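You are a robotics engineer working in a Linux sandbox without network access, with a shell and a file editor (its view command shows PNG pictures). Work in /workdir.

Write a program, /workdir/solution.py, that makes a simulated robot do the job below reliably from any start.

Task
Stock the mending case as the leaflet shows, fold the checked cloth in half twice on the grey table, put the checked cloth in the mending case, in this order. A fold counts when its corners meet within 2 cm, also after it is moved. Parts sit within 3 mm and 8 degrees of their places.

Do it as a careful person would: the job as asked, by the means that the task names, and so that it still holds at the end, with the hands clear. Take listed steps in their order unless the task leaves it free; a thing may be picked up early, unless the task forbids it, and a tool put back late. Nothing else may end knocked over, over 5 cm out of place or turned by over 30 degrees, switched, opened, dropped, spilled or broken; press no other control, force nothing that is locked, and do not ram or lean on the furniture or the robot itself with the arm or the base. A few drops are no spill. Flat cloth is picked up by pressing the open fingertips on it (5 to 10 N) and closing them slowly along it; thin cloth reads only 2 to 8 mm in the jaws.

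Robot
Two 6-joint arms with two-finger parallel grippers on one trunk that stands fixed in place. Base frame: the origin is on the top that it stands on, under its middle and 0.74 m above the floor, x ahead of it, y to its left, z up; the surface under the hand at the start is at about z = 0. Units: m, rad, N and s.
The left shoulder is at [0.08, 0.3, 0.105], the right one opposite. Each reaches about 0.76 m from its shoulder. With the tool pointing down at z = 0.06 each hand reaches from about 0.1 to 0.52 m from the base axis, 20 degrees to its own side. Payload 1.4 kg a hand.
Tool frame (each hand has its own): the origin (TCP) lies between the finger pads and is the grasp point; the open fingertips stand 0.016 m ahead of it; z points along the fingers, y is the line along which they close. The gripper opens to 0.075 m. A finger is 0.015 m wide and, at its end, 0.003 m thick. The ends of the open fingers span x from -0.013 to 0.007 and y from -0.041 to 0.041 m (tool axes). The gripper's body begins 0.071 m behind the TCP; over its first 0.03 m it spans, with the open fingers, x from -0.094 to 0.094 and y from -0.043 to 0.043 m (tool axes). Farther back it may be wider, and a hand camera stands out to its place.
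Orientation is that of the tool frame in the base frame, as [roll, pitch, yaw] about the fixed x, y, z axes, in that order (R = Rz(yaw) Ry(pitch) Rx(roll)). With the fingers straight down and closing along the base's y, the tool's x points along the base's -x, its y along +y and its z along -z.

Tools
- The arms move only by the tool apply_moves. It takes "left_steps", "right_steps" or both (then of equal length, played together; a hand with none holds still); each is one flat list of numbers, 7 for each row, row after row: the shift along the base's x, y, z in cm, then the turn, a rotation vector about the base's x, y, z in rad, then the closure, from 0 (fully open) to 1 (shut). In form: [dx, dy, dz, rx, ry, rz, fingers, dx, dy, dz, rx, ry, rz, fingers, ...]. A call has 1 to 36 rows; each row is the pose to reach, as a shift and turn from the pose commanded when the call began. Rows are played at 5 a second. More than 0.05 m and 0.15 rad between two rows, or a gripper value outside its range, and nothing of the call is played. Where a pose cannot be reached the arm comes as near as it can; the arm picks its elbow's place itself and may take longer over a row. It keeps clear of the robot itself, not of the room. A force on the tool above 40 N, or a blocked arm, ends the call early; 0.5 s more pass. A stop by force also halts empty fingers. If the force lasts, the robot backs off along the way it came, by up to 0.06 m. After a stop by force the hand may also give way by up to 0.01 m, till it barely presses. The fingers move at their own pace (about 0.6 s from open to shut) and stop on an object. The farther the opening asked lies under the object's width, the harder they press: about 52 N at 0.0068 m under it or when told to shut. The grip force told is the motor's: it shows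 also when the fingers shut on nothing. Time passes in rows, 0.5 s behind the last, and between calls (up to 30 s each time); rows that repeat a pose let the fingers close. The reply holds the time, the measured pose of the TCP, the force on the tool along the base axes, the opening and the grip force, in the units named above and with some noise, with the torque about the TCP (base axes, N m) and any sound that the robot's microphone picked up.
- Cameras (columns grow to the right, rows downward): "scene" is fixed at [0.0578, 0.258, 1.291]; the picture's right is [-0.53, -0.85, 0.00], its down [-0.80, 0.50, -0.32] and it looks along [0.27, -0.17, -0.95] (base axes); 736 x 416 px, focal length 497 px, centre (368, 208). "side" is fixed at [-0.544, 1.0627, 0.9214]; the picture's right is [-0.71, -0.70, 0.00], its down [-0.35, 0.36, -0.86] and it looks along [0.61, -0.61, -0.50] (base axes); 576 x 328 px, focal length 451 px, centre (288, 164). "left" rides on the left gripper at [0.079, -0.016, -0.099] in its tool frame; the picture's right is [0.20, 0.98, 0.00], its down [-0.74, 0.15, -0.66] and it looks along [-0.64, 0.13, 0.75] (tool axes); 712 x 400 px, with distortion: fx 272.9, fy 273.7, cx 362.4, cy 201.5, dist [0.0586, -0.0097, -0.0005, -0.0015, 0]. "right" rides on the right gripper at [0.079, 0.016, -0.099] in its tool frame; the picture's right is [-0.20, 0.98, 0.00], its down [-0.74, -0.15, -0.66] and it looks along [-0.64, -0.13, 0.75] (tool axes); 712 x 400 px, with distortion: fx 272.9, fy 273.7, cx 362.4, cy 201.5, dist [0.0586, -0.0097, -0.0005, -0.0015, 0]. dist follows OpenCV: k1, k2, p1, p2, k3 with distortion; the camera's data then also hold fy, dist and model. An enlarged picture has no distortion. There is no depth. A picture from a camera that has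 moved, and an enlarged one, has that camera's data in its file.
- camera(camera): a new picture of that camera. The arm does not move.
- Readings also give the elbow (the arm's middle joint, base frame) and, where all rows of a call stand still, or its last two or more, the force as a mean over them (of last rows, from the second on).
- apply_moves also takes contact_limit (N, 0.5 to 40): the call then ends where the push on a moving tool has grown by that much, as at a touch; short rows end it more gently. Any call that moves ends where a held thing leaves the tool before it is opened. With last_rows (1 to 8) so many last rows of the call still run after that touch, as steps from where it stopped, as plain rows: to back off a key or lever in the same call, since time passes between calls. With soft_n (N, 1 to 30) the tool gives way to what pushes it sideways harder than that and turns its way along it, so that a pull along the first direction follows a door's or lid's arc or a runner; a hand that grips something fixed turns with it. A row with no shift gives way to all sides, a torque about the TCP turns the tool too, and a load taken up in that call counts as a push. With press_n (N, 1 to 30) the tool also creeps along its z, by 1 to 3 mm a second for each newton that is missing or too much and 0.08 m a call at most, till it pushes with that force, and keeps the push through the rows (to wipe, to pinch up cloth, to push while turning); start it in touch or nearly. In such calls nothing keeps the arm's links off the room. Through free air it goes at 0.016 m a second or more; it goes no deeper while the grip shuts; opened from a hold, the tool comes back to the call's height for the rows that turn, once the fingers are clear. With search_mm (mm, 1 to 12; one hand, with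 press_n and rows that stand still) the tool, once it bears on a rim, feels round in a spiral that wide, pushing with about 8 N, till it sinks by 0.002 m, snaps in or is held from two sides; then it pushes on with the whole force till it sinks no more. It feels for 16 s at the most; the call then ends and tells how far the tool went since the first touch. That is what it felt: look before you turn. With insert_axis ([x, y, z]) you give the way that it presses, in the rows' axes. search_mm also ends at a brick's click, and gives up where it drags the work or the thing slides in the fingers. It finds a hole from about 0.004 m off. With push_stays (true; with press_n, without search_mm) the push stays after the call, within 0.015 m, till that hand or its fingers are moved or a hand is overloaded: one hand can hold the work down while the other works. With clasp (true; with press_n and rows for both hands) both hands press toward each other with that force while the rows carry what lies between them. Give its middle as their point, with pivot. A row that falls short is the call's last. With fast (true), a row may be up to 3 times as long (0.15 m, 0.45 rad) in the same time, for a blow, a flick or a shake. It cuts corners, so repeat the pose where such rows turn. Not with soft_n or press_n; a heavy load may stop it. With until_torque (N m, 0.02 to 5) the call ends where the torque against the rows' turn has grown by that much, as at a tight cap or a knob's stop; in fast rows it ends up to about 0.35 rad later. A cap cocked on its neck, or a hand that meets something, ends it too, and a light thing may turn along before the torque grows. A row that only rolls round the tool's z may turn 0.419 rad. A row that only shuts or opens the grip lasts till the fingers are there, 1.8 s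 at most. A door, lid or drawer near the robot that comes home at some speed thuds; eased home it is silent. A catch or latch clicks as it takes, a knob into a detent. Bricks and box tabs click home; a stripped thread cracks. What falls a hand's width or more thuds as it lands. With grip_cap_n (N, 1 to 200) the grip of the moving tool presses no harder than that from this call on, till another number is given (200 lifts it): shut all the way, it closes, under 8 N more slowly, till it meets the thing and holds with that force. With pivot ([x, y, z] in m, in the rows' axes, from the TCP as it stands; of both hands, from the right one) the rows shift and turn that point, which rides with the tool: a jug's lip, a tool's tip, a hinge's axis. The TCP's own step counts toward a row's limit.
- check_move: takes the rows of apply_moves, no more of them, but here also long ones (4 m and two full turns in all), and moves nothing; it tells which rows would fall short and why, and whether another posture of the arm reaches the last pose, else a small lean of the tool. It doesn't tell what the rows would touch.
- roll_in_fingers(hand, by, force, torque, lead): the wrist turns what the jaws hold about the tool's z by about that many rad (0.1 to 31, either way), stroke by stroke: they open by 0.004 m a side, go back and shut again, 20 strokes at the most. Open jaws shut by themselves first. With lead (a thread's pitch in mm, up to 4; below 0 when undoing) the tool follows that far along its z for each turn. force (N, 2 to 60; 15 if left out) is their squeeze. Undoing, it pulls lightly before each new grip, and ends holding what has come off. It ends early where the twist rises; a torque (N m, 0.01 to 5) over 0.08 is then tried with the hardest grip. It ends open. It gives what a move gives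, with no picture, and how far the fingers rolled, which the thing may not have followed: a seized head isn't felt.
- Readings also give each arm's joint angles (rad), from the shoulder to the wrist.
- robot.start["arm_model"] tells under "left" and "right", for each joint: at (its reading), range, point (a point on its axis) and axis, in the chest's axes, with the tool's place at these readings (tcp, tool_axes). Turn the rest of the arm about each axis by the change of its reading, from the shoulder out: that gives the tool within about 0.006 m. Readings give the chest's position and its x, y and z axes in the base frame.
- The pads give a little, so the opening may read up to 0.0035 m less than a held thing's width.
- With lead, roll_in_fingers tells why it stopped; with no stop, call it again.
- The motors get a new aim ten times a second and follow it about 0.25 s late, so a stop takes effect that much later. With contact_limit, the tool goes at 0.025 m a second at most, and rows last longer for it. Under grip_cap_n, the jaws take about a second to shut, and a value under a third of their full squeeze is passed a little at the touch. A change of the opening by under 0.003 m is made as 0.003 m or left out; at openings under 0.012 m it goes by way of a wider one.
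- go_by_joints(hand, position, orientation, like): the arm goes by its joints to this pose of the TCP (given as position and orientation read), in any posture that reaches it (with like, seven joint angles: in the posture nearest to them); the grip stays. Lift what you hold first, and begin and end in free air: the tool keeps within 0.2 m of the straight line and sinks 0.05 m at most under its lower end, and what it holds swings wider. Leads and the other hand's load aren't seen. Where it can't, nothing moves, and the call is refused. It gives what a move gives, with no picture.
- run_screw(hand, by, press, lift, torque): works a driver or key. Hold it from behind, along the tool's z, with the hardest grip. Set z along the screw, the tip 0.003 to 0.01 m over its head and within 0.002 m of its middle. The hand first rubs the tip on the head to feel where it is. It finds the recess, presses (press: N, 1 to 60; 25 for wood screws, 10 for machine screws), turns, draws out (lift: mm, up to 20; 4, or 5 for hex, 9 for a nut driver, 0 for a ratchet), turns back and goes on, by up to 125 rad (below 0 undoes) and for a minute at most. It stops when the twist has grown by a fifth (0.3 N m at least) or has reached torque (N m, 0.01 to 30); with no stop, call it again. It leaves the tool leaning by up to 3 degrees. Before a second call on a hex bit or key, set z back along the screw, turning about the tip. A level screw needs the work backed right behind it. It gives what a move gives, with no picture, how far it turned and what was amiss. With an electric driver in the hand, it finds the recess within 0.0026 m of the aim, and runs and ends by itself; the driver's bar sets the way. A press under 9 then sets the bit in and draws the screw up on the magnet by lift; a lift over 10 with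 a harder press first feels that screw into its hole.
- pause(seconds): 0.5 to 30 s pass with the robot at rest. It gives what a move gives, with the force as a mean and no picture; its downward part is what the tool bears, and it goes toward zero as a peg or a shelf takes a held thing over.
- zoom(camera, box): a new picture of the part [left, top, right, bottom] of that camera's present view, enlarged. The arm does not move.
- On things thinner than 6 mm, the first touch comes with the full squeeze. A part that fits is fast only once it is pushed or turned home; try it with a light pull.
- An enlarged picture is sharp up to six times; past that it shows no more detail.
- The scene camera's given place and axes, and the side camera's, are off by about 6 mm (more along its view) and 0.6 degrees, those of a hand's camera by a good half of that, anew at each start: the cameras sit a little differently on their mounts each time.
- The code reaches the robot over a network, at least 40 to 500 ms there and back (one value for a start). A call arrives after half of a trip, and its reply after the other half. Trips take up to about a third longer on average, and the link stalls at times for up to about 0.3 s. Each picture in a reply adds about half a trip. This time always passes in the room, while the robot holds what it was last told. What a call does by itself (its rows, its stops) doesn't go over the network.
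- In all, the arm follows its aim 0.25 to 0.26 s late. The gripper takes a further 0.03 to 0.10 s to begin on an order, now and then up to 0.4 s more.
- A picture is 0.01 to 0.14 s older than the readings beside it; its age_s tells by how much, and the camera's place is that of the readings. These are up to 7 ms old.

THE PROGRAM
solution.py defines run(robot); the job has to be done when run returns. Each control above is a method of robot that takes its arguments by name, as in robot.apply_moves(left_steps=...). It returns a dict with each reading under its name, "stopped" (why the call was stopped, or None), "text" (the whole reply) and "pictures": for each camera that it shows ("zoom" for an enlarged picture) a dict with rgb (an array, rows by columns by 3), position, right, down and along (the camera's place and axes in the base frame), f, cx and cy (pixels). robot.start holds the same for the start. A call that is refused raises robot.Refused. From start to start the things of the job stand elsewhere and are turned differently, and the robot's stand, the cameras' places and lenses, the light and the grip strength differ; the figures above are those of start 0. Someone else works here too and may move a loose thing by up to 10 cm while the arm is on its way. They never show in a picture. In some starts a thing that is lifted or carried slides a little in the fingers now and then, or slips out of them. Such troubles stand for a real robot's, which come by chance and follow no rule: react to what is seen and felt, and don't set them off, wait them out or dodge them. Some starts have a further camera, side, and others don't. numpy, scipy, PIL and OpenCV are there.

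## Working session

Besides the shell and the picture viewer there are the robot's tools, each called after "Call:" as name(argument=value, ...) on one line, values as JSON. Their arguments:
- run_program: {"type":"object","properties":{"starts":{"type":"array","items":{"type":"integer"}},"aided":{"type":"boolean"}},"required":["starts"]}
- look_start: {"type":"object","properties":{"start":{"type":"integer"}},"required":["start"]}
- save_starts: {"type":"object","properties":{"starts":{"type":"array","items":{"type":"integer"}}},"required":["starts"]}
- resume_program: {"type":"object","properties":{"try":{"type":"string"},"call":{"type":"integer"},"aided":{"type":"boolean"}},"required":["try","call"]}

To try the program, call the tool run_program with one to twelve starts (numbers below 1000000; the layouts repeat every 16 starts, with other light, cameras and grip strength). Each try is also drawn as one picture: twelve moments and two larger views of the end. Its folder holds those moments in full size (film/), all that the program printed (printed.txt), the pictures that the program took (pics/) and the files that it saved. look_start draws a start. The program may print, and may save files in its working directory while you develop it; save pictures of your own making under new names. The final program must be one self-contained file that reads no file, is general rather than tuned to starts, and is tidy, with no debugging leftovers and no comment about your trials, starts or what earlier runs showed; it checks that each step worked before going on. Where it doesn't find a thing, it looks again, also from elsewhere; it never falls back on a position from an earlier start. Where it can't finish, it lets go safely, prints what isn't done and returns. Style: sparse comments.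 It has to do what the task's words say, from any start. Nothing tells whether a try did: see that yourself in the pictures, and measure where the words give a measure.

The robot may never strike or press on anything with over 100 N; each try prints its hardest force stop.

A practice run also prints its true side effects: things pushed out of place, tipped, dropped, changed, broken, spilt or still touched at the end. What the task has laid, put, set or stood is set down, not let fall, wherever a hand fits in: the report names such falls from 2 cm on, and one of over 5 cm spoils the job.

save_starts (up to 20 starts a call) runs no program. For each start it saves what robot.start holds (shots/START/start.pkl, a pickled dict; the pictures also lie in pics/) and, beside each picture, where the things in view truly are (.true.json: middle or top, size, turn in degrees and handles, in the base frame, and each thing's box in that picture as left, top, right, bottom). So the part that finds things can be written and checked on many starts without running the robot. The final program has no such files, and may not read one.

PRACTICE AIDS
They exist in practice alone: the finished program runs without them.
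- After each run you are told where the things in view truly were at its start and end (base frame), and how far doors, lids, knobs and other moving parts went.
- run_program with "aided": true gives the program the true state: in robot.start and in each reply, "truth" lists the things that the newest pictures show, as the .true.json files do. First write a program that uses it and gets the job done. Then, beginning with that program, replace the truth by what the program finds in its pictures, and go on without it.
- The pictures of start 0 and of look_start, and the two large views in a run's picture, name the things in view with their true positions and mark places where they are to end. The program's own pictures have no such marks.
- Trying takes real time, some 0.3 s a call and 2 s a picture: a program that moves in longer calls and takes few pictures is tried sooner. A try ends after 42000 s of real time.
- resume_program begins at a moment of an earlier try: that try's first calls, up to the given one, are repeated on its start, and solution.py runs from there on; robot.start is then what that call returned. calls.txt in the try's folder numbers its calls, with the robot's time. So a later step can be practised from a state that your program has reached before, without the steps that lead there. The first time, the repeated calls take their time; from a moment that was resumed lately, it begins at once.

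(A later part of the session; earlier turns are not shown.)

```bash
cd /workdir && cat src/7_cloth.py
```

```text
# -------------------------------------------------------- seeing the cloth

CLOTH, LAYER = .333, .00105
CHECK = CLOTH / 20


def cloth_evidence(views, points, doubt=.2, favour=1):
    """Above zero where the views show blue at the points, below zero where they show none. Near views count more."""
    points, evidence = points + 2 * LAYER * Z, np.zeros(points.shape[:-1])
    for view in views:
        pixels, weight = view.project(points), view.eye[2] / ((points - view.eye) ** 2).sum(-1)
        evidence += weight ** favour * (lookup(view.blueness, pixels) - doubt) * view.shows(pixels)
    return evidence


class Sheet:
    """The rectangle round the cloth, and the share of it that the cloth fills."""

    def __init__(self, frame, size, filled=1.):
        self.frame, self.size, self.filled = frame, np.array(size), filled
    def __repr__(self): return f'sheet {np.round(place(self.frame)[:2] * 1000)} {heading(self.frame[:3, 0]):.2f} {np.round(self.size * 1000)} {self.filled:.2f}'  #D

    def folds(self, play=.04, filled=.78):
        """How often the cloth is folded in half; None if its outline fits no such folds."""
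        halved = self.size < .75 * CLOTH
        return halved.sum() if self.filled > filled and (abs(self.size - CLOTH / (1 + halved)) < play).all() else None

    def points(self, spare=0.):
        return apply(self.frame, grid(*[np.linspace(-half, half, 12) for half in self.size / 2 + spare], [0]))

    def edges(self):
        """For each edge: a frame in its middle with x inward, and the cloth's length and width from there."""
        return [(self.frame @ pose(0 * Z, rot(i * PI / 2 * Z)) @ pose(-self.size[i % 2] / 2 * X), *np.roll(self.size, i))
                for i in range(4)]

    def corners(self):
        return [edge @ pose(-width / 2 * Y) for edge, _, width in self.edges()]

    def facing(self, direction):
        """The same rectangle with its x axis as near to the direction as can be, and across it if it is a strip."""
        edge, *size = max(self.edges(), key=lambda each: (each[1] < .75 * each[2], each[0][:3, 0] @ direction))
        return Sheet(pose(place(self.frame), edge), size, self.filled)

    def arc(self, drift, turn):
        """Closely spaced motions that drift and turn the cloth evenly; the drift turns along with the cloth."""
        middle = place(self.frame)
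        shares = np.pad(np.linspace(0, 1, int((norm(drift) + .11 * abs(turn)) / .011) + 2), 2, 'edge')
        chords = (shares * np.sinc(shares * turn / 2 / PI))[:, None] * (rot(np.outer(shares * turn / 2, Z)) @ drift)
        return pose(middle + chords, rot(np.outer(shares * turn, Z))) @ pose(-middle)

    def tows(self, drift, turn):
        """Spots by which to tow the cloth so that friction turns it as asked, each with the drift that fits it.

        A long stretch of cloth that is pushed ahead of the spot would pleat.
        """
        middle = place(self.frame)
        rests, spots = (self.points(spare) - middle for spare in (-.01, -.035))
        drifts = drift + grid(span(.24, .01), span(.24, .01), [0])
        drags = unit(drifts[:, None] + turn * np.cross(Z, rests))
        force, moment = drags.mean(1), np.cross(rests, drags)[..., 2:].mean(1)
        off_line = abs(force @ np.cross(Z, spots).T - moment) / (norm(force)[:, None] + 1e-6)
        lead = unit(force) @ spots.T
        pushed = (unit(force) @ rests.T).max(1, keepdims=True) - lead
        misfit = norm(drifts - drift)[:, None] + 5 * off_line + .2 * abs(lead - .04) + 2 * np.maximum(pushed - .13, 0)
        return zip(misfit.min(0), middle + spots, drifts[misfit.argmin(0)])


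def find_sheet(views, room, direction):
    def patch_areas(mask):
        _, labels, stats, _ = cv2.connectedComponentsWithStats(mask)
        return mask * stats[labels, cv2.CC_STAT_AREA] * step ** 2

    step = .0015
    along_x, along_y = span(TABLE_HALF[0], step), span(TABLE_HALF[1], step)
    points = room.grounded(apply(room.table, grid(along_x, along_y, [0]))).reshape(len(along_x), -1, 3)
    blue = (cloth_evidence(views, points, favour=3) > 0).astype(np.uint8)
    blue[blue > 0] = body_distance(points[blue > 0] + .01 * Z) > .01
    blue = cv2.morphologyEx(blue, cv2.MORPH_OPEN, np.ones((3, 3)))
    blue[patch_areas(blue) < .0001] = 0
    areas = patch_areas(cv2.morphologyEx(blue, cv2.MORPH_CLOSE, cv2.getStructuringElement(cv2.MORPH_ELLIPSE, (31, 31))))
    if areas.max() < .004:
        return None
    middle, size, degrees = cv2.minAreaRect(points[areas == areas.max(), :2].astype(np.float32))
    return Sheet(planar(np.array([*middle, np.radians(degrees)])), size, areas.max() / np.prod(size)).facing(direction)


def find_corner(views, guess, along, across, reach=.03, turned=True):
    """The corner near the guess from which the cloth extends along and across; None if there is none."""
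    coarse, fine = (reach + .02, reach + .04, .002, span(.24, .06)), (.032, .06, .0008, span(.15, .025))
    for outside, inside, step, turns in (coarse, fine):
        steps = np.arange(-outside, inside, step)
        fits = []
        for turn in turns if turned else [0]:
            axes = np.array([along, across]) @ rot(turn * Z).T
            evidence = cloth_evidence(views, guess + grid(steps, steps) @ axes, .08).reshape(len(steps), -1) * step ** 2
            sums = evidence[::-1, ::-1].cumsum(0).cumsum(1)[::-1, ::-1]
            offset = steps[[*np.unravel_index(sums.argmax(), sums.shape)]] - step / 2
            fits.append((sums.max() - evidence.clip(0).sum(), (evidence > 0).sum() * step ** 2, offset, axes))
        _, area, offset, (along, across) = max(fits, key=lambda fit: fit[0])
        if area < .0004 or offset.min() < .006 - outside:
            return None
        guess = guess + offset @ [along, across]
    return guess


def edge_turn(views, corner, across):
    """How far the edge that runs from the corner is turned from this direction; the cloth lies to its right."""
    steps, reach = span(.04, .001), np.arange(.01, .125, .003)
    evidence = cloth_evidence(views, corner + grid(steps, reach) @ [np.cross(across, Z), across], .08).reshape(len(steps), -1)
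    lines = grid(span(.004, .001), span(.25, .01))
    rows = np.round((lines @ [np.ones(len(reach)), reach] - steps[0]) / .001).astype(int)
    beyond = evidence[::-1].cumsum(0)[::-1][rows, np.arange(len(reach))].sum(1)
    return -lines[(beyond - abs(lines[:, 1])).argmax(), 1]


def stripe_phase(view, spot, along):
    """The phase at the spot of the stripes that cross this direction, as a unit complex number; 0 if none show."""
    offsets = grid(span(.046, .002), span(.022, .002))
    pixels = view.project(spot + offsets @ [along, np.cross(Z, along)])
    weights = np.exp(-norm(offsets / [.018, .009]) ** 2 / 2) * view.shows(pixels) + 1e-9
    shades = lookup(view.tints[1] - view.tints[0], pixels)
    turns, scales = grid(np.arange(-.8, .41, .04), np.arange(.8, 1.3, .04)).T
    waves = np.exp(1j * PI / CHECK * offsets @ (scales * [np.cos(turns), np.sin(turns)]))
    fits = weights * (shades - np.average(shades, weights=weights)) @ waves / weights.sum()
    best = fits[abs(fits).argmax()]
    return best / abs(best) if abs(best) > .04 else 0


# ----------------------------------------------------------------- folding

PEAK_FORCE, PIN_FORCE = 18, 3.5
T = {}  #D


def squeeze(rig, poses, opening, shut=.001, cap=200):
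    """Shut the fingers slowly while the hands take the poses given for each opening."""
    openings = np.r_[np.linspace(opening, .012, 10)[1:], np.full(8, shut)]
    for _ in range(4):
        try:
            return rig.play({arm: ([posed(max(each, .01)) for each in openings], openings)
                             for arm, posed in poses.items()}, grip_cap_n=cap)
        except Stopped as stop:
            # Cloth that gives way between the fingers is reported as a lost hold.
            if 'left the tool' not in str(stop):
                raise
            openings = openings[openings <= max(shut, *(arm.gap for arm in poses))]


class Fold:
    """Both hands pinch up the far end of the cloth and bring it onto the other end."""

    def __init__(self, rig, sheet):
        self.rig, self.arms = rig, rig.arms
        edge, _, width = min(sheet.edges(), key=lambda each: each[0][0, 0])
        self.onward = edge[:3, 0]
        self.corners = {arm: place(edge) - width / 2 * self.inward(arm) for arm in self.arms}
        self.insets, self.splays = dict(zip(self.arms, self.INSETS)), dict(zip(self.arms, self.SPLAYS))
        self.lags, self.pinched_again = dict.fromkeys(self.arms, 0.), False

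    def inward(self, arm):
        return np.cross(Z, self.onward) * (1 if arm is self.rig.left else -1)

    def tool(self, arm, onward, height, tilt=0., opening=0.):
        """The pose with the rear fingertip at this place from the hand's corner; a tilt points the fingers back."""
        turn = rot(tilt * np.cross(Z, self.onward))
        matrix = turn @ hand_down(heading(self.inward(arm)), self.splays[arm])
        point = self.insets[arm] * self.inward(arm) + onward * self.onward + (height + .006 * abs(matrix[2, 0])) * Z
        return pose(self.corners[arm], rot(-self.lags[arm] * Z)) @ at_tip(point + opening / 2 * turn @ self.onward, matrix)

    def go(self, *stops, arms=None, step=.012, opening=None):
        self.rig.carry({arm: [self.tool(arm, *stop) for stop in stops] for arm in arms or self.arms}, step, opening)

    def overview(self):
        return self.rig.look(np.vstack([corner + grid([-.1, .1], [-.1, .1], [0]) for corner in self.corners.values()]))

    def corner_in(self, views, arm, along, reach):
        return find_corner(views, self.corners[arm], along, self.inward(arm), reach)

    def see_corners(self, arms, toward, reach=.03):
        overview = self.overview()
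        for arm in arms:
            corner = self.corner_in([arm.look(), overview], arm, toward * self.onward, reach)
            dev_corner(arm, corner)  #D
            if corner is None:
                raise Trouble('a corner of the cloth is not where it should be')
            self.corners[arm] = corner

    def spacing(self):
        return norm(self.corners[self.rig.left] - self.corners[self.rig.right])

    def shift_corners(self, onward):
        self.corners = {arm: corner + onward * self.onward for arm, corner in self.corners.items()}

    def square_up(self, middle, onward):
        spacing, self.onward = self.spacing() + self.STRETCH, onward
        self.corners = {arm: middle - spacing / 2 * self.inward(arm) for arm in self.arms}

    def within_reach(self):
        """Splay the hands as far as they need to reach their corners; returns whether that is enough."""
        for arm in self.arms:
            while not arm.reaches(np.array([self.tool(arm, self.FARTHEST, height) for height in (-.01, .02)]), .08).all():
                self.splays[arm] += .04
                if self.splays[arm] > .82:
                    return False
        return True

    def take_up(self):
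        arms = self.arms
        self.rig.take_places({arm: shifted(self.tool(arm, .05, .05), -.07 * (self.LAYERS - 1) * self.inward(arm))
                              for arm in arms}, .04)
        for attempt in range(4):
            self.pinch(arms, attempt)
            dev('GAP', *[arm.gap * 1000 for arm in self.arms])  #D
            arms = self.missed()
            if not arms:
                return
            self.pinched_again |= self.rig.right in arms
        raise Trouble('the fingers did not catch the cloth')

    def missed(self):
        return [arm for arm in self.arms if arm.gap < 1.2 * LAYER]

    def pinch(self, arms, attempt):
        """Gather the edge between one fingertip on the cloth and one that sweeps in from beside it."""
        depths = dict(zip(self.arms, np.add(self.DEPTHS, .002 * attempt)))
        opening = max(depths.values()) + .008

        def tool(arm, height, gap):
            if self.LAYERS == 1:
                return self.tool(arm, depths[arm] - opening, height, -.03, gap)
            return self.tool(arm, depths[arm], height, -.0022 / max(gap, .025), -gap)

        def pressed(arm, gap):
            return arm.pressing(shifted(tool(arm, 0, gap), self.LEAD * self.onward), self.FORCE, self.PUSH * self.onward)

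        for arm in arms:
            arm.set_opening(opening)
        self.rig.carry({arm: [tool(arm, .04, opening)] for arm in arms})
        self.see_corners(arms, 1)
        self.within_reach()
        for arm in arms:
            arm.settle(tool(arm, .002 + .005 * self.LAYERS, opening))
        self.rig.play({arm: ([arm.pressing(tool(arm, 0, opening), self.FORCE * share) for share in (0, .3, .6, 1, 1)], None)
                       for arm in arms})
        dev_now(self.rig, 'pressed'); dev_look(arms)  #D
        self.rig.play({arm: ([pressed(arm, opening)], None) for arm in arms})
        dev_now(self.rig, 'loaded')  #D
        squeeze(self.rig, {arm: partial(pressed, arm) for arm in arms}, opening)
        dev_now(self.rig, 'shut'); dev_look(arms)  #D
        self.rig.carry({arm: [shifted(arm.tool, height * Z) for height in (0, .012)] for arm in arms}, .006)

    def settle(self, *stop):
        for arm in self.arms:
            arm.settle(self.tool(arm, *stop), .008)

    def pin_and_open(self, onward, toward, opening, arms):
        """Hold the cloth down with one finger while the other one opens, a little higher, onward or back."""
        openings = np.r_[0, 0, np.linspace(0, opening, 7)]
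        forces = np.minimum(2 * np.arange(9), PIN_FORCE)
        self.rig.play({arm: ([arm.pressing(self.tool(arm, onward + min(toward, 0) * gap, 0, -.07 * toward, gap), force)
                              for gap, force in zip(openings, forces)], openings) for arm in arms})
        self.rig.carry({arm: [shifted(arm.tool, height * Z) for height in (.006, .05)] for arm in arms}, .008)
        dev_now(self.rig, 'open')  #D

    def stroke(self, onward, toward, length):
        self.go(*[(onward - .012, .05, -.08 * toward)] * 3, opening=0)
        self.go((onward - .012, .014, -.08 * toward), (onward, .008, -.08 * toward), step=.008)
        self.pin_and_open(onward, toward, length, self.arms)

    def leave(self):
        self.rig.carry({arm: [shifted(arm.goal, .02 * Z), shifted(arm.goal, .05 * Z - .06 * self.inward(arm))]
                        for arm in self.arms})
        [arm.look() for arm in self.arms]  #D


class FirstFold(Fold):
    """The cloth is lifted and laid down turned over, so that the crease left by the pinch ends up lying flat."""
    LAYERS, INSETS, DEPTHS, SPLAYS, STRETCH = 1, (.021, .021), (.032, .032), (.15, .15), .011
    FORCE, LEAD, PUSH, FARTHEST = 9, 0, 0, -.016
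    SHORT, SKEW, ALONG = .013, .02, .009

    def aim_at_other_end(self):
        """Take the corners of the lying end as the goal, as far as the spacing of the held ones allows."""
        (left, right), spacing = self.arms, self.spacing()
        self.see_corners(self.arms, 1, .05)
        dev_held(self.arms); dev_now(self.rig, 'aimed')  #D
< truncated lines 289-450 >
...s = {left: .022, right: .042}
        self.stroke(onward - .02, 1, .066)
        dev_step(self)  #D
        self.leave()
        self.see_corners([right], -1)
        right.stand_aside(self.corners[right] + grid(span(.12, .04), span(.12, .04), [0]))
        self.arms, self.corners[left], self.insets[left], self.splays[left] = [left], self.corners[right], 0, .1
        self.lags[left] = -PI / 4
        left.travel(self.tool(left, -.07, .05))
        self.stroke(-.058, 1, .072)


TOW_PATH = [(.11, -.015), (.07, -.01), (.035, -.005), (0, 0), (-.055, .018), (-.102, -.008), (-.106, -.055), (-.086, -.095)]


def astride(corner, lean, inward, height, gap):
    """The pose over a corner with the inner fingertip at this place and the outer one a little lower."""
    turn = rot(-.003 / max(gap + .003, .024) * Y)
    return corner @ at_tip([inward, 0, height] - gap / 2 * turn @ X, turn @ hand_down(-PI / 2, lean))


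class Folder:
    """Folds the cloth and lays it in the case."""

    def __init__(self, rig):
        self.rig, self.room, self.failures = rig, rig.room, 0
        self.sheet = self.peak = self.depth = None
        self.beside = max(self.tray[1, 3] + .15, .55 * self.tray[1, 3] + .08) * Y

    @property
    def tray(self):
        return self.room.case @ pose(TRAY_MIDDLE, rot(PI / 2 * Z))

    def survey(self):
        """See all of the cloth, with a hand camera too where the scene camera's sight is blocked or too slanting."""
        rig = self.rig
        unseen = area = self.sheet.points(.04) if self.sheet else self.room.free_spots(.05)
        direction, views = self.sheet.frame[:3, 0] if self.sheet else X, []
        for attempt in range(6):
            if attempt < 2:
                rig.stand_aside(area)
                views = [rig.look(area + .3 * (area - area.mean(0)))]
            else:
                views += rig.look_closer(unseen)
            self.sheet = find_sheet(views, self.room, direction)
            unseen = area = self.sheet.points(.015) if self.sheet else self.room.free_spots(.05)
            if self.sheet:
                steepness = unit(place(rig.scene.frame) - area.mean(0))[2]
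                slanting = attempt < 3 and self.sheet.folds() != 0 and steepness < .85
                unseen = area[cloth_evidence(views[1:] if slanting else views, area) == 0]
                if len(unseen) <= .02 * attempt * len(area):
                    dev_cloth(self.sheet)  #D
                    return self.sheet
        raise Trouble('the cloth was not found')

    def slides(self, goal, turn):
        """Fingertip spots, drift and turn of slides toward the goal, best first. An open cloth needs both hands."""
        rig, sheet, middle = self.rig, self.sheet, place(self.sheet.frame)
        long = sheet.size > .75 * CLOTH
        across = Y if long.all() else sheet.frame[:3, long.argmax()] * np.sign(sheet.frame[1, long.argmax()])
        choices = []
        for part, detour in product(turn * np.array([1, .75, .5, 0]), np.outer([0, .014, .04], abs(turn) * (X + .6 * Y))):
            drift = rot(-part / 2 * Z) @ (goal + detour - middle) / np.sinc(part / 2 / PI)
            left_over = .12 * abs(turn - part) + .5 * norm(detour)
            if long.any():
                lead = .06 * unit(drift)[0] * long.all()
                pair = middle + np.outer([.12, -.12], across)
                choices += [(left_over + abs(ahead - lead) / 2, dict(zip(rig.arms, pair + ahead * X)), drift, part)
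                            for ahead in span(.06 if long.all() else .03, .03)]
            if not long.all():
                choices += [(left_over + misfit + .01 * norm(spot - place(arm.root)), {arm: spot}, fitting, part)
                            for misfit, spot, fitting in sheet.tows(drift, part) for arm in rig.arms]
        return [choice[1:] for choice in sorted(choices, key=lambda choice: choice[0])]

    def plan_slides(self, goal, turn):
        """The cloth's motions and the hands' ways for the slides that there is room for."""
        def room_round(points):
            return np.minimum(self.room.distance(points), body_distance(points)).min()

        def ways_for(arm, points, turns):
            for twist in (0, .5, -.5, 1, -1):
                yaws = heading(arm.outward(points.mean(0))) + turns - turns.mean() + twist
                way = np.array(arm.leaning(at_tip(points, hand_down(yaws))))
                if arm.clearance(shifted(way, (.01 + points[0, 2]) * Z), 0, alone=True).min() > .012:
                    yield way

        def apart(ways):
            joints = [backward(arm.root, way) for arm, way in zip(self.rig.arms, ways)]
            return min(self.rig.left.apart(*joints).min(), .04) if ways[1:] else .04

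        area, offered = self.sheet.points(-.008) + .012 * Z, []
        for spots, drift, part in self.slides(goal, turn):
            if offered.count(set(spots)) == (2 if self.sheet.folds() else 5):
                continue
            motions = self.sheet.arc(drift, part)
            tracks = {arm: self.room.grounded(apply(motions, [spot])[:, 0]) for arm, spot in spots.items()}
            if any(abs(norm(flat(track - place(arm.root))) - .39).max() > .2 for arm, track in tracks.items()):
                continue
            if room_round(apply(motions, area)) < min(room_round(area) - .005, .005):
                continue
            ways = max(product(*(ways_for(arm, track, heading(motions[:, :3, 0])) for arm, track in tracks.items())),
                       key=apart, default=None)
            if ways and apart(ways) > .02:
                offered.append(set(spots))
                yield motions, dict(zip(spots, ways))

    def slide(self, goal, turn):
        """Slide the cloth along an arc under the fingertips."""
        rig, part_way = self.rig, .35 * goal + .65 * place(self.sheet.frame)
        for motions, ways in chain(self.plan_slides(goal, turn), self.plan_slides(part_way, turn)):
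            with suppress(Trouble):
                for arm in rig.arms:
                    if arm not in ways:
                        arm.stand_aside(apply(motions[::4], self.sheet.points(.05)).reshape(-1, 3))
                rig.take_places({arm: arm.raised(way[0], .05) for arm, way in ways.items()}, 0)
                if rig.allows({arm: [*way, arm.raised(way[-1], .06)] for arm, way in ways.items()}):
                    break
        else:
            raise Trouble('there is no room to slide the cloth')
        rig.carry({arm: [shifted(way[0], .01 * Z)] for arm, way in ways.items()})
        try:
            rig.play({arm: ([arm.pressing(tool, min(2 * row, 3)) for row, tool in enumerate(way)], None)
                      for arm, way in ways.items()})
        finally:
            distances = sum(norm(flat(tip(way[:-3]) - tip(arm.tool))) for arm, way in ways.items())
            self.sheet.frame = motions[distances.argmin()] @ self.sheet.frame
        between = np.mean([place(arm.root) for arm in ways], 0)
        for arm in sorted(ways, key=lambda arm: -arm.tool[0, 3]):
            away = .13 * (place(arm.root) - between)
            rig.carry({arm: [shifted(ways[arm][-1], lift) for lift in (.014 * Z, .05 * Z + away)]})
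        dev('slide', goal, turn, *[arm.side for arm in ways], *[tip(w[[0, -1]])[:, :2].round(2).ravel() for w in ways.values()], 'expect', self.sheet)  #D
        self.survey()

    def arrange(self, goal, yaw, play=.016):
        for attempt in range(7):
            turn = rotvec(pose(goal, rot(yaw * Z)) @ inverse(self.sheet.frame))[2]
            if max(.13 * abs(turn), norm(place(self.sheet.frame) - goal)) < play + .003 * attempt:
                return
            self.slide(goal, turn)
        raise Trouble('the cloth does not slide')

    def fold(self, kind):
        if kind is FirstFold:
            self.sheet = self.sheet.facing(X)
            self.arrange(self.beside + [.3, .16, 0], 0)
        else:
            # Where the case is near, the strip lies aslant, so that the right hand reaches it and lands clear of the case.
            slant = np.clip(4 * self.beside[1] + .2, 0, .22)
            self.arrange(np.array([.28 - .18 * slant, min(self.beside[1] + .14, .135), 0]), slant - PI / 2)
        fold = kind(self.rig, self.sheet)
        if not fold.within_reach():
            raise Trouble('the cloth is out of reach')
        dev('splays', *fold.splays.values()); save_state(self, self.rig, f'ready{kind.LAYERS}')  #D
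        self.sheet = fold.make(self.beside)
        self.survey()

    def fold_twice(self):
        folds = self.survey().folds()
        while folds != 2:
            if folds is None:
                raise Trouble('the cloth does not lie flat and square')
            self.fold((FirstFold, SecondFold)[folds])
            if self.sheet.folds() != folds + 1:
                raise Trouble('a fold did not come out right')
            save_state(self, self.rig, f'fold{folds + 1}')  #D
            folds += 1

    def pinch_peak(self, arm):
        """Take hold of the corner where both folds meet. Returns its frame, with x along the diagonal."""
        peak = min(self.sheet.corners(), key=lambda corner: norm(place(corner) - self.peak)) @ pose(0 * Z, rot(PI / 4 * Z))
        peak[:3, 3], opening = self.room.grounded(place(peak)), .053 + .004 * self.failures
        leans = np.arange(0, .9, .02)
        tools = astride(peak, leans, .045, .025, opening)
        lean = leans[(arm.reaches(tools, .08) + np.minimum(arm.clearance(tools, opening), .015)).argmax()]
        arm.set_opening(opening)
        arm.travel(*arm.leaning([astride(peak, lean, .045, .05, opening)]))
        spots = grid(np.arange(-.02, .06, .001), span(.03, .001), [.003])
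        covered = spots[cloth_evidence([arm.look()], apply(peak, spots)) > 0, 0]
        if len(covered) < 100 or covered[12] < -.015:
            raise Trouble('the folded cloth is not where it was seen')
        self.depth = depth = covered[12] + opening - .021
        dev('NOTE peak depth', depth * 1000)  #D
        arm.settle(astride(peak, lean, depth, .025, opening))
        arm.look()  #D
        arm.follow([arm.pressing(astride(peak, lean, depth, height, opening), share * PEAK_FORCE)
                    for height, share in ((.014, 0), (.008, 0), (.004, .3), (.004, .7), (.004, 1), (.004, 1))])
        squeeze(self.rig, {arm: lambda gap: arm.pressing(
            astride(peak, lean, depth + min(opening - gap, .01), .004, gap), PEAK_FORCE)}, opening, 0, 25)
        arm.look(); dev_cloth('shut')  #D
        with suppress(Stopped):
            self.rig.carry({arm: [shifted(arm.tool, height * Z) for height in (0, .035)]})
        dev('GAP', arm.gap * 1000); arm.look(); dev_cloth('lifted')  #D
        if arm.gap < .7 * LAYER:
            raise Trouble('the fingers did not catch the folded cloth')
        return peak

    def watch_case(self):
        follow_case(self.rig, [self.sheet.points(.02) + WALL_TOP * Z])

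    def tow(self, peak, stop, height):
        """Tow the cloth by its peak to the stop, unless that lies behind. Returns the peak's new frame."""
        if unit(flat(stop - place(peak))) @ peak[:3, 0] > .5 or norm(stop - place(peak)) < .005:
            return peak
        way = []
        for spot in np.linspace(flat(place(peak)) + stop * Z, stop, int(norm(stop - place(peak)) / .011) + 2)[1:]:
            peak = pose(spot, rot(heading(apply(peak, .15 * X) - spot) * Z))
            way.append(peak @ at_tip([self.depth - .007, 0, height], hand_down(-PI / 2)))
        try:
            self.rig.carry({self.rig.right: way})
        finally:
            self.peak = tip(self.rig.right.tool)
        self.sheet.frame = peak @ pose(CLOTH / 8 ** .5 * X, rot(-PI / 4 * Z))
        return peak

    def draw_in(self):
        """Tow the cloth over the side wall of the case, and swing it round so that it ends square to the tray."""
        rig, arm = self.rig, self.rig.right
        rig.left.stand_aside(grid(np.linspace(.1, .55, 8), np.linspace(-.4, .2, 12), [0]))
        peak = self.pinch_peak(arm)
        for stop in TOW_PATH + TOW_PATH[-1:]:
            before = self.tray
            self.watch_case()
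            pushes_wall = place(inverse(before) @ self.tray)[0] < -.012
            dev('NOTE pushed', place(inverse(before) @ self.tray)[0] * 1000, pushes_wall)  #D
            peak = self.tow(peak, apply(self.tray, [*stop, 0]), .083 if pushes_wall else .043)
        laid = shifted(arm.goal, apply(self.tray, [.002, .012, .013]) - flat(place(self.tray)) - tip(arm.goal) * Z)
        rig.carry({arm: [laid if arm.clearance([laid], .03)[0] > 0 else shifted(laid, .018 * Z)]})
        arm.look(); dev_cloth('laid'); dev('GAP', arm.gap * 1000, 'room', arm.clearance([laid], .03))  #D
        arm.follow([shifted(arm.goal, gap / 4 * Z) for gap in (.012, .02, .03)], [.012, .02, .03])
        arm.withdraw()

    def overhang(self):
        self.watch_case()
        square = Sheet(inverse(self.tray) @ self.sheet.frame, [CLOTH / 2] * 2)
        dev('NOTE overhang', (abs(square.points()[:, :2]).max() - (CASE_SIDE - WALL)) * 1000)  #D
        return abs(square.points()[:, :2]).max() - (CASE_SIDE - WALL)

    def stow(self):
        if self.failures:
            self.survey()
        if self.peak is None:
            self.rig.stand_aside(self.room.case_area())
            self.watch_case()
            self.arrange(flat(apply(self.tray, [.275, .02, 0])), heading(-self.tray[:3, 0]), .025)
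            self.peak = apply(self.sheet.frame, CLOTH / 4 * (X + Y))
            save_state(self, self.rig, 'slid')  #D
        if self.overhang() > .09:
            self.draw_in()
            self.survey()
        for _ in range(4):
            if self.overhang() < .004:
                return
            askew = heading((inverse(self.tray) @ self.sheet.frame)[:3, 0])
            self.slide(flat(place(self.tray)), PI / 4 - (askew + PI / 4) % (PI / 2))
        if self.overhang() > .01:
            raise Trouble('the cloth does not lie inside the case')

    def recover(self):
        """Lower what the hands hold, open them and lift them clear."""
        for arm in self.rig.arms:
            arm.retake_aim()
        holding = [arm for arm in self.rig.arms if arm.opening < .002 and arm.gap > .7 * LAYER]
        if holding:
            with suppress(*SETBACKS):
                self.rig.carry({arm: [shifted(arm.goal, min(.02 - tip(arm.goal)[2], 0) * Z)] for arm in holding})
        for arm in self.rig.arms:
            if arm in holding or tip(arm.tool)[2] < .04:
                with suppress(*SETBACKS):
                    arm.set_opening(max(arm.gap, .03))
                    arm.withdraw()

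    def persist(self, step):
        for self.failures in range(5):
            try:
                return step()
            except SETBACKS as trouble:
                dev('TROUBLE', trouble, [(x.name, x.lineno) for x in traceback.extract_tb(trouble.__traceback__)])  #D
                reason = trouble
                self.recover()
        raise reason
```

```bash
cd /workdir && cat x/d2.py x/var.py; cat src/8_run.py
```

```text
class Drape(Fold):
    INSETS, SPLAYS, STRETCH = (.025, .025), (.15, .15), .003
    OPENING, FORCE, TILT, LAYERS, SWING, BIAS = .036, 9, .6, 1, 0, (0, 0)

    def __init__(self, rig, sheet, onward, arms, **k):
        self.__dict__.update(k)
        self.rig, self.arms = rig, arms
        edge, _, width = max(sheet.edges(), key=lambda each: each[0][:3, 0] @ onward)
        self.onward = edge[:3, 0]
        self.corners = {arm: place(sheet.frame) - CLOTH / 2 / self.LAYERS * self.inward(arm) for arm in arms}
        self.insets, self.splays = dict(zip(arms, self.INSETS)), dict(zip(arms, self.SPLAYS))
        self.lags = dict.fromkeys(arms, 0.)

    def see_middle(self, arm, overview):
        views, axes = [arm.look(), overview], np.array([self.onward, self.inward(arm)])
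        steps = np.arange(.12, .215, .001); t = np.arange(.012, .045, .002) + max(self.insets[arm] - .05, 0)
        ends = [steps[cloth_evidence(views, self.corners[arm] + grid(s * steps, t) @ axes, .08).reshape(len(steps), -1).sum(1).cumsum().argmax()] for s in (1, -1)]
        steps = np.arange(.04, -.04, -.001)
        edge = steps[cloth_evidence(views, self.corners[arm] + grid(steps, span(.033, .002)) @ axes[::-1], .08).reshape(len(steps), -1).sum(1).cumsum().argmax()]
        self.corners[arm] = self.corners[arm] + np.array([(ends[0] - ends[1]) / 2, edge]) @ axes
        dev('NOTE middle', arm.side[0], np.array(ends) * 1000, edge * 1000)

    def see_line(self, arm):
        spot = self.corners[arm] + max(self.insets[arm], .02) * self.inward(arm) + .003 * self.LAYERS * Z
        ph = stripe_phase(arm.look(), spot, self.onward)
        d = np.angle(1e-9 - ph ** 2) * CHECK / 2 / PI
        self.corners[arm] = self.corners[arm] + (d + self.BIAS[self.arms.index(arm)]) * self.onward
        dev('NOTE line', arm.side[0], d * 1000, np.sign(np.angle(ph)))

    def take_up(self):
        rig, arms, opening = self.rig, self.arms, self.OPENING
        rig.take_places({arm: shifted(self.tool(arm, 0, .08), -.06 * (self.splays[arm] > .3) * self.inward(arm)) for arm in arms}, opening)
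        self.go((0, .08, .1))
        overview = rig.look(np.mean([*self.corners.values()], 0) + grid([-.22, .22], [-.22, .22], [0]))
        for arm in arms: self.see_middle(arm, overview)
        self.go((0, .03), (0, .03))
        for arm in arms: self.see_line(arm)
        self.settle(0, .002 + .006 * self.LAYERS)
        rig.play({arm: ([arm.pressing(self.tool(arm, 0, 0), self.FORCE * share) for share in (0, .3, .6, 1, 1)], None) for arm in arms})
        dev_now(rig, 'pressed'); dev_look(arms)
        squeeze(rig, {arm: partial(lambda arm, gap: arm.pressing(self.tool(arm, 0, 0), self.FORCE), arm) for arm in arms}, opening)
        dev_now(rig, 'shut'); dev_look(arms); dev('GAP', *[arm.gap * 1000 for arm in arms])
        self.corners = {arm: c - self.STRETCH / 2 * self.inward(arm) for arm, c in self.corners.items()}
        self.go((0, 0), (0, .012), (0, .05), step=.008)
        dev_now(rig, 'up'); dev_look(arms); dev('GAP', *[arm.gap * 1000 for arm in arms])

    def make(self, end):
        rig, t = self.rig, self.TILT
        self.take_up()
        h = .75 if self.LAYERS == 1 else .55
        self.go((0, .1, .2), (0, .18, .5))
        middle = np.mean([c + CLOTH / 2 / self.LAYERS * self.inward(a) for a, c in self.corners.items()], 0)
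        self.corners = {a: c + flat(end - middle) for a, c in self.corners.items()}
        self.go((-.205, .175, h), step=.008); rig.call('pause', seconds=2)
        dev_now(rig, 'hanging')
        self.go((-.19, .155, h), (-.17, .146, h), (-.145, .133, h), (-.085, .1, t), step=.008)
        dev_now(rig, 'trailing'); dev_look(self.arms)
        self.go((-.035, .055, t), (-.01, .02, t), (0, .008, t), step=.008)
        dev_now(rig, 'down'); dev_look(self.arms)
        gaps = np.array([.008, .014, .02, .02])
        rig.play({arm: ([self.tool(arm, gap / 2, .008, t, -gap) for gap in gaps], gaps) for arm in self.arms})
        self.go((.022, .02, t, -.02), (.035, .06, .3 * t, -.02), step=.006)
        dev_now(rig, 'open'); self.leave()
        return Sheet(pose(end - CLOTH / 4 * self.onward, rot(heading(-self.onward) * Z)), [CLOTH / 2, CLOTH / self.LAYERS])

    def whole(self, end):
        if len(self.arms) == 2 or 1: self.rig.look(end - .12 * self.onward + grid([-.2, .2], [-.2, .2], [0, .1])); dev_look(self.arms)

def run(robot):
  try:
    n,rig=ready(robot); V=VAR[n]; dev('VAR',V)
    T.update(now=1,room=1,look=0); virtual_parts(rig); f=Folder(rig)
    f.survey(); f.sheet = f.sheet.facing(X); f.arrange(f.beside + [.3, .16, 0], 0, .03)
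    f.sheet=Drape(rig,f.sheet,-X,rig.arms,TILT=.4).make(f.beside+[.28,.17,0]); f.survey(); save_state(f,rig,'fold1')
    [setattr(SecondFold,k,v) for k,v in V.items() if k.isupper()]; T.update(look=1)
    f.fold(SecondFold); save_state(f,rig,'fold2'); dev('END')
  except Exception as e: dev('CRASH',repr(e),[(x.name,x.lineno) for x in traceback.extract_tb(e.__traceback__)])
VAR={n:dict(DEPTHS=(.024,d),INSETS=(.028,i)) for n,d,i in [(401,.022,.03),(400,.022,.02),(403,.025,.03),(405,.025,.02),(404,.029,.03),(406,.029,.02),(408,.029,.025),(412,.033,.03),(409,.033,.02),(414,.033,.025),(410,.037,.03),(415,.037,.02)]}


# ----------------------------------------------------------------- the job

def run(robot):
    rig = Rig(robot)
    ahead, faults = ['stock the case', 'fold the cloth twice', 'put the cloth in the case'], []
    try:
        learn_room(rig)
        faults += Stocker(rig).stock_all()
        ahead.pop(0)
        folder = Folder(rig)
        save_state(folder, rig, 'stocked')  #D
        for step in (folder.fold_twice, folder.stow):
            folder.persist(step)
            ahead.pop(0)
        if folder.sheet.folds() != 2:
            faults.append('the cloth has not stayed folded')
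    except SETBACKS as trouble:
        faults.append(f'{", ".join(ahead)} ({trouble})')
    dev('END', faults)  #D
    print('Not done: ' + '; '.join(faults) if faults else 'Done.')
```

```bash
cd /workdir && sed -n 278,455p src/7_cloth.py
```

```text
class FirstFold(Fold):
    """The cloth is lifted and laid down turned over, so that the crease left by the pinch ends up lying flat."""
    LAYERS, INSETS, DEPTHS, SPLAYS, STRETCH = 1, (.021, .021), (.032, .032), (.15, .15), .011
    FORCE, LEAD, PUSH, FARTHEST = 9, 0, 0, -.016
    SHORT, SKEW, ALONG = .013, .02, .009

    def aim_at_other_end(self):
        """Take the corners of the lying end as the goal, as far as the spacing of the held ones allows."""
        (left, right), spacing = self.arms, self.spacing()
        self.see_corners(self.arms, 1, .05)
        dev_held(self.arms); dev_now(self.rig, 'aimed')  #D
        self.corners[right] = self.corners[right] + self.SKEW * self.onward
        across = unit(self.corners[right] - self.corners[left])
        middle = (self.corners[left] + self.corners[right]) / 2 + self.ALONG * across
        self.onward = np.cross(across, Z)
        self.corners = {left: middle - spacing / 2 * across, right: middle + spacing / 2 * across}
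        self.within_reach()

    def make(self, beside):
        self.take_up()
        self.go((.02, .08, .1), (.02, .16, .4))
        self.square_up(beside + [.47, .19, 0], -X)
        self.go((.01, .27, .8), (.01, .34, 1.1), (.01, .34, 1.1))
        self.rig.call('pause', seconds=4)
        dev_now(self.rig, 'hanging')  #D
        self.splays = dict(zip(self.arms, self.SPLAYS))
        self.go((.02, .322, 1.05), (.075, .29, .8), (.2, .16, .3))
        dev_now(self.rig, 'trailing'); dev_look(self.arms)  #D
        self.shift_corners(.045)
        self.go((.115, .12, .1), (.06, .06))
        short = self.SHORT
        self.aim_at_other_end()
        arc = [(short + back, height) for back, height in ((.028, .06), (.011, .032), (.009, .03))]
        self.go(arc[0], arc[1], arc[1])
        self.aim_at_other_end()
        self.go(arc[2], (short + .002, .012))
        self.settle(short, .007)
        dev_now(self.rig, 'down'); dev_look(self.arms)  #D
        gaps = np.array([.008, .02, .035, .05, .05])
        self.rig.play({arm: ([self.tool(arm, short - .85 * gap, .008, 0, gap) for gap in gaps], gaps) for arm in self.arms})
        dev_now(self.rig, 'wide'); dev_look(self.arms)  #D
        self.go((short - .044, .04, 0, .05), step=.008)
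        dev_now(self.rig, 'open'); dev_look(self.arms)  #D
        self.go(*[(short - .007, .04)] * 2, opening=0)
        self.settle(short - .007, .022)
        pat = (.016, 0), (.012, 1), (.008, 2), (.004, 3), (.002, 4), (.002, 4), (.002, 0), (.01, 0)
        self.rig.play({arm: ([arm.pressing(self.tool(arm, short - .014 + height / 3, height), force)
                              for height, force in pat], None) for arm in self.arms})
        dev_now(self.rig, 'flat')  #D
        self.leave()
        return Sheet(pose(np.mean([*self.corners.values()], 0) - CLOTH / 4 * X), [CLOTH / 2, CLOTH])


class SecondFold(Fold):
    """The far end is turned over onto the near one. The right hand has the corners, the left one the first fold."""
    LAYERS, INSETS, DEPTHS, SPLAYS, STRETCH = 2, (.028, .030), (.024, .0288), (.6, .55), .005
    FORCE, LEAD, PUSH, FARTHEST = 14, .005, 2, 0
    TILT, LANDING = .35, -.0225
    PEEK, LIFT = (.03, .035), (.03, .08)
    HIGH = (-.17, .12, .1), (-.17, .17, .2)
    DOWN = (-.185, .115, .3), (-.15, .112, TILT), (-.11, .095, TILT), (-.085, .075, TILT)
    NEAR = (-.085, .05, TILT), (-.069, .035, TILT)

    def corner_in(self, views, arm, along, reach):
        """The raised first fold looks askew, and nearer to the other corner than it is."""
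        if arm is self.rig.right:
            return super().corner_in(views, arm, along, reach)
        corner = find_corner(views, self.corners[arm], along, self.inward(arm), reach, turned=False)
        dev('NOTE width', 0. if corner is None else (self.corners[self.rig.right] - corner) @ self.inward(arm) * 1000)  #D
        return None if corner is None else corner - .013 * self.inward(arm)

    def see_corners(self, arms, toward, reach=.03):
        super().see_corners(arms, toward, reach)
        if self.rig.left in arms and abs(self.spacing() - CLOTH / 2) > .04:
            raise Trouble('the folded cloth has not the width that it should have')

    def missed(self):
        """The right hand has also missed where the lower layer stays behind on the table."""
        right = self.rig.right
        self.go(*[self.PEEK] * 2)
        behind = tip(right.tool) + grid(span(.006, .002) - .026, span(.03, .002)) @ [self.onward, self.inward(right)]
        covered = (cloth_evidence([right.look()], self.rig.room.grounded(behind)) > 0).mean()
        dev('NOTE behind', covered); dev_now(self.rig, 'checked'); dev_look(self.arms)  #D
        empty = super().missed()
        arms = [arm for arm in self.arms if arm in empty or arm is right and covered > .12]
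        if arms:
            self.go((.026, .014), (.026, .006))
            self.pin_and_open(.03, -1, .042, arms)
        return arms

    def track_lying_end(self, reach, lag):
        """Follow the lying end, which the pull drags along and turns. The left hand lags by this share of the turn."""
        left, right = self.arms
        views = [self.overview(), right.look()]
        corner = find_corner(views, self.corners[right], -self.onward, self.inward(right), reach)
        dev_corner(right, corner)  #D
        if corner is not None:
            turn = edge_turn(views, corner, self.inward(right))
            across = rot((1 - lag) * turn * Z) @ (self.corners[left] - self.corners[right])
            self.corners, self.onward = {left: corner + across, right: corner}, rot(turn * Z) @ self.onward
            self.lags[left] += lag * turn
            dev('NOTE heading', heading(-self.onward))  #D

    def shortfall(self, sign):
        """How much less cloth than usual lies beyond the right fingers, as the stripes behind them tell."""
        right = self.rig.right
        spot = flat(tip(right.tool)) - .055 * self.onward - .008 * self.inward(right) + .016 * Z
        expected = 6 * (2.2 * LAYER - right.gap)
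        phase = sign * stripe_phase(right.look(), spot, -self.onward) / np.exp(1j * PI * expected / CHECK)
        return expected + np.angle(phase + 1e-9) * CHECK / PI

    def pull_to_end(self):
        """Pull level, so that the new fold rolls on, and return where to land.

        An upper half that tows the lower one is lifted off it.
        """
        right, onward, usual, towed, shortfalls = self.rig.right, -.058, self.LANDING, 0, []
        for _ in range(7):
            self.settle(onward, .021, self.TILT)
            before = self.corners[right]
            self.track_lying_end(.03, lag=1)
            if not shortfalls:
                second_stripe = self.corners[right] - .02 * self.onward + .025 * self.inward(right)
                sign = -np.sign(stripe_phase(right.look(), second_stripe + 2 * LAYER * Z, -self.onward).real)
            shortfalls.append(self.shortfall(sign))
            # Cloth is short where the outer layer alone has slipped, so the inner one would overshoot.
            landing = usual + min(np.median(shortfalls[-3:]) * np.array([.45, .85])) - .005 * self.pinched_again
            moved = (self.corners[right] - before) @ self.onward
            onward, towed = onward - moved, towed + moved
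            dev('NOTE roll', onward * 1000, moved * 1000, 'landing', landing * 1000, shortfalls[-1] * 820); dev_now(self.rig, 'pull')  #D
            if onward > landing - .006:
                break
            onward = min(onward + .02, landing - .003)
            if towed > .011:
                self.go((-.058, .075, self.TILT), (-.048, .055, self.TILT), (min(onward, -.036), .033, self.TILT))
                usual, towed = self.LANDING - .003, 0
        return landing

    def make(self, beside):
        self.take_up()
        self.go(self.LIFT)
        held = np.mean([*self.corners.values()], 0)
        middle = held + (.28 - held[0]) / self.onward[0] * self.onward
        self.square_up(middle + max(beside[1] + .13 - middle[1], 0) * Y, self.onward)
        dev('NOTE aside', (beside[1] + .13 - middle[1]) * 1000, heading(-self.onward))  #D
        dev_now(self.rig, 'lift'); dev_look(self.arms)  #D
        self.go(*self.HIGH)
        self.splays = dict(zip(self.arms, (.68, .44)))
        dev_now(self.rig, 'high'); dev_look(self.arms)  #D
        self.go(*self.DOWN)
        dev_now(self.rig, 'low'); dev_look(self.arms)  #D
        self.shift_corners(.04)
        self.track_lying_end(.05, lag=0)
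        self.insets[self.rig.left] -= .002
        dev_held(self.arms)  #D
        self.go(*self.NEAR)
        landing = self.pull_to_end()
        self.settle(landing, .01, self.TILT)
        dev_now(self.rig, 'down'); dev_step(self)  #D
        self.stroke_open(landing)
        self.leave()
        return Sheet(pose(self.corners[self.rig.right] + CLOTH / 4 * (X + Y)), [CLOTH / 2, CLOTH / 2])

    def stroke_open(self, onward):
        """Let go of the pinched ridge, which now lies folded back, and stroke it flat."""
        gaps = np.array([.008, .014, .02, .02])
        self.rig.play({arm: ([self.tool(arm, onward + gap / 2, .01, self.TILT, -gap) for gap in gaps], gaps)
                       for arm in self.arms})
        dev_now(self.rig, 'wide')  #D
        self.go((onward + .022, .02, self.TILT, -.02), (onward + .035, .05, .2, -.02), step=.006)
        dev_now(self.rig, 'open'); dev_step(self)  #D
        left, right = self.arms
        self.insets = {left: .022, right: .042}
        self.stroke(onward - .02, 1, .066)
        dev_step(self)  #D
        self.leave()
        self.see_corners([right], -1)
        right.stand_aside(self.corners[right] + grid(span(.12, .04), span(.12, .04), [0]))
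```

```bash
cd /workdir && for s in 400 405 408 404 414 412; do echo == $s; ./lg 210_start$s 'GAP|behind|TROUBLE|NOTE' | tail -n 16 | cut -c1-170; done
```

```text
== 400
124 250s GAP 2.5 2.2
126 252s NOTE behind 0.4101
147 284s GAP 2.5 1.4
149 286s NOTE behind 0.3456
170 318s GAP 2.5 2.5
172 320s NOTE behind 0.0
176 324s NOTE aside -17.5 0.2183
189 334s NOTE heading 0.2483
194 347s NOTE heading 0.2583
196 347s NOTE roll -57.4 -0.5762 landing -28.2 -0.6603
201 356s NOTE heading 0.3683
202 356s NOTE roll -36.3 -1.1187 landing -25.7 7.1
207 365s NOTE heading 0.3583
208 365s NOTE roll -30.1 1.3719 landing -23.6 9.3
213 373s NOTE heading 0.3683
214 373s NOTE roll -26.0 -0.6322 landing -22.4 9.9
== 405
46 72s NOTE line r -0.1781 -1.0
52 96s GAP 2.4 3.2
54 100s GAP 2.4 1.8
150 267s NOTE width 168.1
164 285s GAP 2.4 2.2
166 286s NOTE behind 0.0
170 289s NOTE aside -11.1 0.2261
183 297s NOTE heading 0.2561
188 306s NOTE heading 0.2461
190 306s NOTE roll -58.2 0.2039 landing -24.8 -2.1989
195 314s NOTE heading 0.2761
196 314s NOTE roll -45.6 7.4 landing -22.4 2.5102
201 321s NOTE heading 0.3061
202 321s NOTE roll -33.0 7.4 landing -21.1 3.4
208 331s NOTE heading 0.2961
209 331s NOTE roll -24.7 0.5789 landing -24.1 -1.4525
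== 408
44 79s NOTE middle r [165. 170.] -2.0
46 83s NOTE line l 0.2024 -1.0
47 83s NOTE line r 0.5662 -1.0
53 123s GAP 1.9 2.4
55 126s GAP 1.9 2.4
170 341s NOTE width 170.0
184 364s GAP 1.9 2.9
186 366s NOTE behind 0.0
190 370s NOTE aside -5.9 0.0706
203 380s NOTE heading 0.1806
208 392s NOTE heading 0.1606
210 392s NOTE roll -59.5 1.4517 landing -22.2 0.5935
215 402s NOTE heading 0.2106
216 402s NOTE roll -38.8 -0.606 landing -22.0 1.3612
221 410s NOTE heading 0.2106
222 410s NOTE roll -24.4 -0.6 landing -21.8 3.6
== 404
34 63s NOTE middle r [163. 167.] -0.0
36 66s NOTE line l -2.1097 -1.0
37 66s NOTE line r -0.9801 -1.0
43 90s GAP 2.4 2.7
45 94s GAP 2.4 2.4
93 192s NOTE width 171.1
107 214s GAP 2.4 2.4
109 216s NOTE behind 0.0
113 219s NOTE aside -19.1 0.0549
126 228s NOTE heading 0.1149
131 240s NOTE heading 0.0949
133 240s NOTE roll -60.3 2.2538 landing -34.4 -11.4
138 249s NOTE heading 0.1149
139 249s NOTE roll -42.8 2.5467 landing -34.7 -12.0
144 256s NOTE heading 0.1149
145 256s NOTE roll -37.4 -0.219 landing -34.9 -12.1
== 414
40 68s NOTE line r 0.3166 -1.0
46 82s GAP 1.9 1.9
48 86s GAP 1.9 1.9
126 223s NOTE width 166.8
140 243s GAP 2.9 2.9
142 244s NOTE behind 0.0
146 247s NOTE aside -12.8 0.2194
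159 256s NOTE heading 0.2994
164 267s NOTE heading 0.2994
166 267s NOTE roll -59.4 1.4099 landing -35.5 -12.5
171 275s NOTE heading 0.3994
172 275s NOTE roll -38.1 -1.2949 landing -31.5 -4.9
177 282s NOTE heading 0.3894
178 282s NOTE roll -34.7 0.1399 landing -27.6 -2.9899
183 289s NOTE heading 0.3994
184 289s NOTE roll -30.0 -0.594 landing -25.6 -2.5083
== 412
47 80s NOTE line r -1.7592 -1.0
53 95s GAP 1.9 1.9
55 99s GAP 1.9 1.9
119 233s NOTE width 169.6
133 256s GAP 2.6 3.2
135 257s NOTE behind 0.0
139 261s NOTE aside -14.5 0.2034
152 271s NOTE heading 0.2834
157 282s NOTE heading 0.2834
159 282s NOTE roll -58.2 0.1696 landing -32.1 -9.3
164 292s NOTE heading 0.3534
165 292s NOTE roll -37.6 -0.608 landing -28.5 -2.2544
170 299s NOTE heading 0.3534
171 299s NOTE roll -31.6 0.1496 landing -24.8 -0.2729
176 307s NOTE heading 0.3434
177 307s NOTE roll -27.8 -0.0254 landing -23.4 -0.8727
```

```bash
cd /workdir && grep -n "def play" -A48 src/5_robot.py | cut -c1-150; grep -n "left the tool" src/*.py; grep -n "class Stopped" -B3 -A8 src/*.py | cut -c1-140; grep -n "def call" -A22 src/5_robot.py | cut -c1-140
```

```text
377:    def play(self, plans, **options):
378-        """Play poses and openings, given for each arm that moves."""
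379-        ways = {arm: np.array([arm.goal, *tools]) for arm, (tools, _) in plans.items()}
380-        splits = 1 + np.max([strides(way, .045, .14) for way in ways.values()], 0).astype(int)
381-        rows, count = {}, splits.sum()
382-        for arm, (_, openings) in plans.items():
383-            tools = [tool for ends in zip(ways[arm], ways[arm][1:], splits) for tool in line(*ends[:2], 1, PI, ends[2])]
384-            if np.isnan(backward(arm.root, np.array(tools))).any():
385-                raise Trouble(f'the {arm.side} arm is too short')
386-            dev_room(arm, tools)  #D
387-            openings = np.broadcast_to(arm.opening if openings is None else openings, len(splits))
388-            rows[arm] = arm.aim_for(tools), np.repeat(openings, splits)
389-        for some in np.array_split(np.arange(count), -(-count // 24)):
390-            steps = {}
391-            for arm, (aims, openings) in rows.items():
392-                steps.update(arm.steps(aims[some], openings[some]))
393-            reply = self.call('apply_moves', **steps, **options)
394-            short, fault = 'out of reach' in reply['text'], None
395-            for arm, (aims, openings) in rows.items():
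396-                arm.aim, arm.opening, arm.halted = aims[some[-1]], openings[some[-1]], arm.halted or short
397-                if reply['stopped'] or short and norm(place(arm.aim) - place(arm.read_pose)) > .015:
398-                    arm.aim, arm.halted = arm.read_pose, True
399-                    fault = reply['stopped'] or f'the {arm.side} arm fell short'
400-            if fault:
401-                raise Stopped(fault)
402-
403-    def carry(self, ways, step=.012, opening=None):
404-        """Move the hands in step through their lists of poses."""
405-        rows = {arm: [arm.goal] for arm in ways}
406-        for stops in zip(*ways.values()):
407-            count = max(len(line(rows[arm][-1], stop, step, .07)) for arm, stop in zip(ways, stops))
408-            for arm, stop in zip(ways, stops):
409-                rows[arm] += line(rows[arm][-1], stop, 1, PI, count)
410-        self.play({arm: (arm.leaning(tools[1:] + tools[-1:]), opening) for arm, tools in rows.items()})
411-
412-    def take_places(self, tools, opening):
413-        """Bring the hands to their poses. One that finds the other in its way goes last."""
414-        for arm in tools:
415-            arm.set_opening(opening)
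416-        for arm in [arm for arm in tools if not arm.gets_to(*arm.leaning([tools[arm]]))]:
417-            arm.travel(*arm.leaning([tools[arm]]))
418-
419-    def stand_aside(self, points, postures=RESTS):
420-        for arm in self.arms:
421-            with suppress(Trouble):
422-                arm.stand_aside(points, postures)
423-
424-    def look(self, points=None, covers=()):
425-        """A view from the scene camera with the robot and the covers masked out."""
src/7_cloth.py:146:            if 'left the tool' not in str(stop):
src/1_geometry.py-16-    """A step did not work."""
src/1_geometry.py-17-
src/1_geometry.py-18-
src/1_geometry.py:19:class Stopped(Trouble):
src/1_geometry.py-20-    """The robot broke off a move."""
src/1_geometry.py-21-
src/1_geometry.py-22-
src/1_geometry.py-23-# A pose or a search that has no solution shows as a ValueError or an IndexError.
src/1_geometry.py-24-SETBACKS = Trouble, ValueError, IndexError
src/1_geometry.py-25-
src/1_geometry.py-26-
src/1_geometry.py-27-# ---------------------------------------------------------------- geometry
354:    def call(self, control, **arguments):
355-        try:
356-            reply = getattr(self.robot, control)(**arguments)
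357-        except self.robot.Refused as refusal:
358-            dev('REFUSED', control, str(refusal))  #D
359-            raise Trouble(f'the robot refused {control}: {refusal}') from None
360-        if 'right_position' in reply:
361-            self.reading = reply
362-            for arm in self.arms:
363-                arm.take_reading()
364-        note_call(self, control, arguments, reply)  #D
365-        return reply
366-
367-    def allows(self, ways):
368-        """Whether the robot's own check passes the hands' lists of poses."""
369-        steps = {}
370-        for arm, tools in ways.items():
371-            tools = np.array(tools)[np.unique(np.linspace(0, len(tools) - 1, 30).astype(int))]
372-            steps.update(arm.steps(arm.aim_for(tools), np.full(len(tools), arm.opening)))
373-        text = self.call('check_move', **steps)['text']
374-        dev('check', text[:200], level=2 if 'fall short' in text else 3)  #D
375-        return 'fall short' not in text
376-
```

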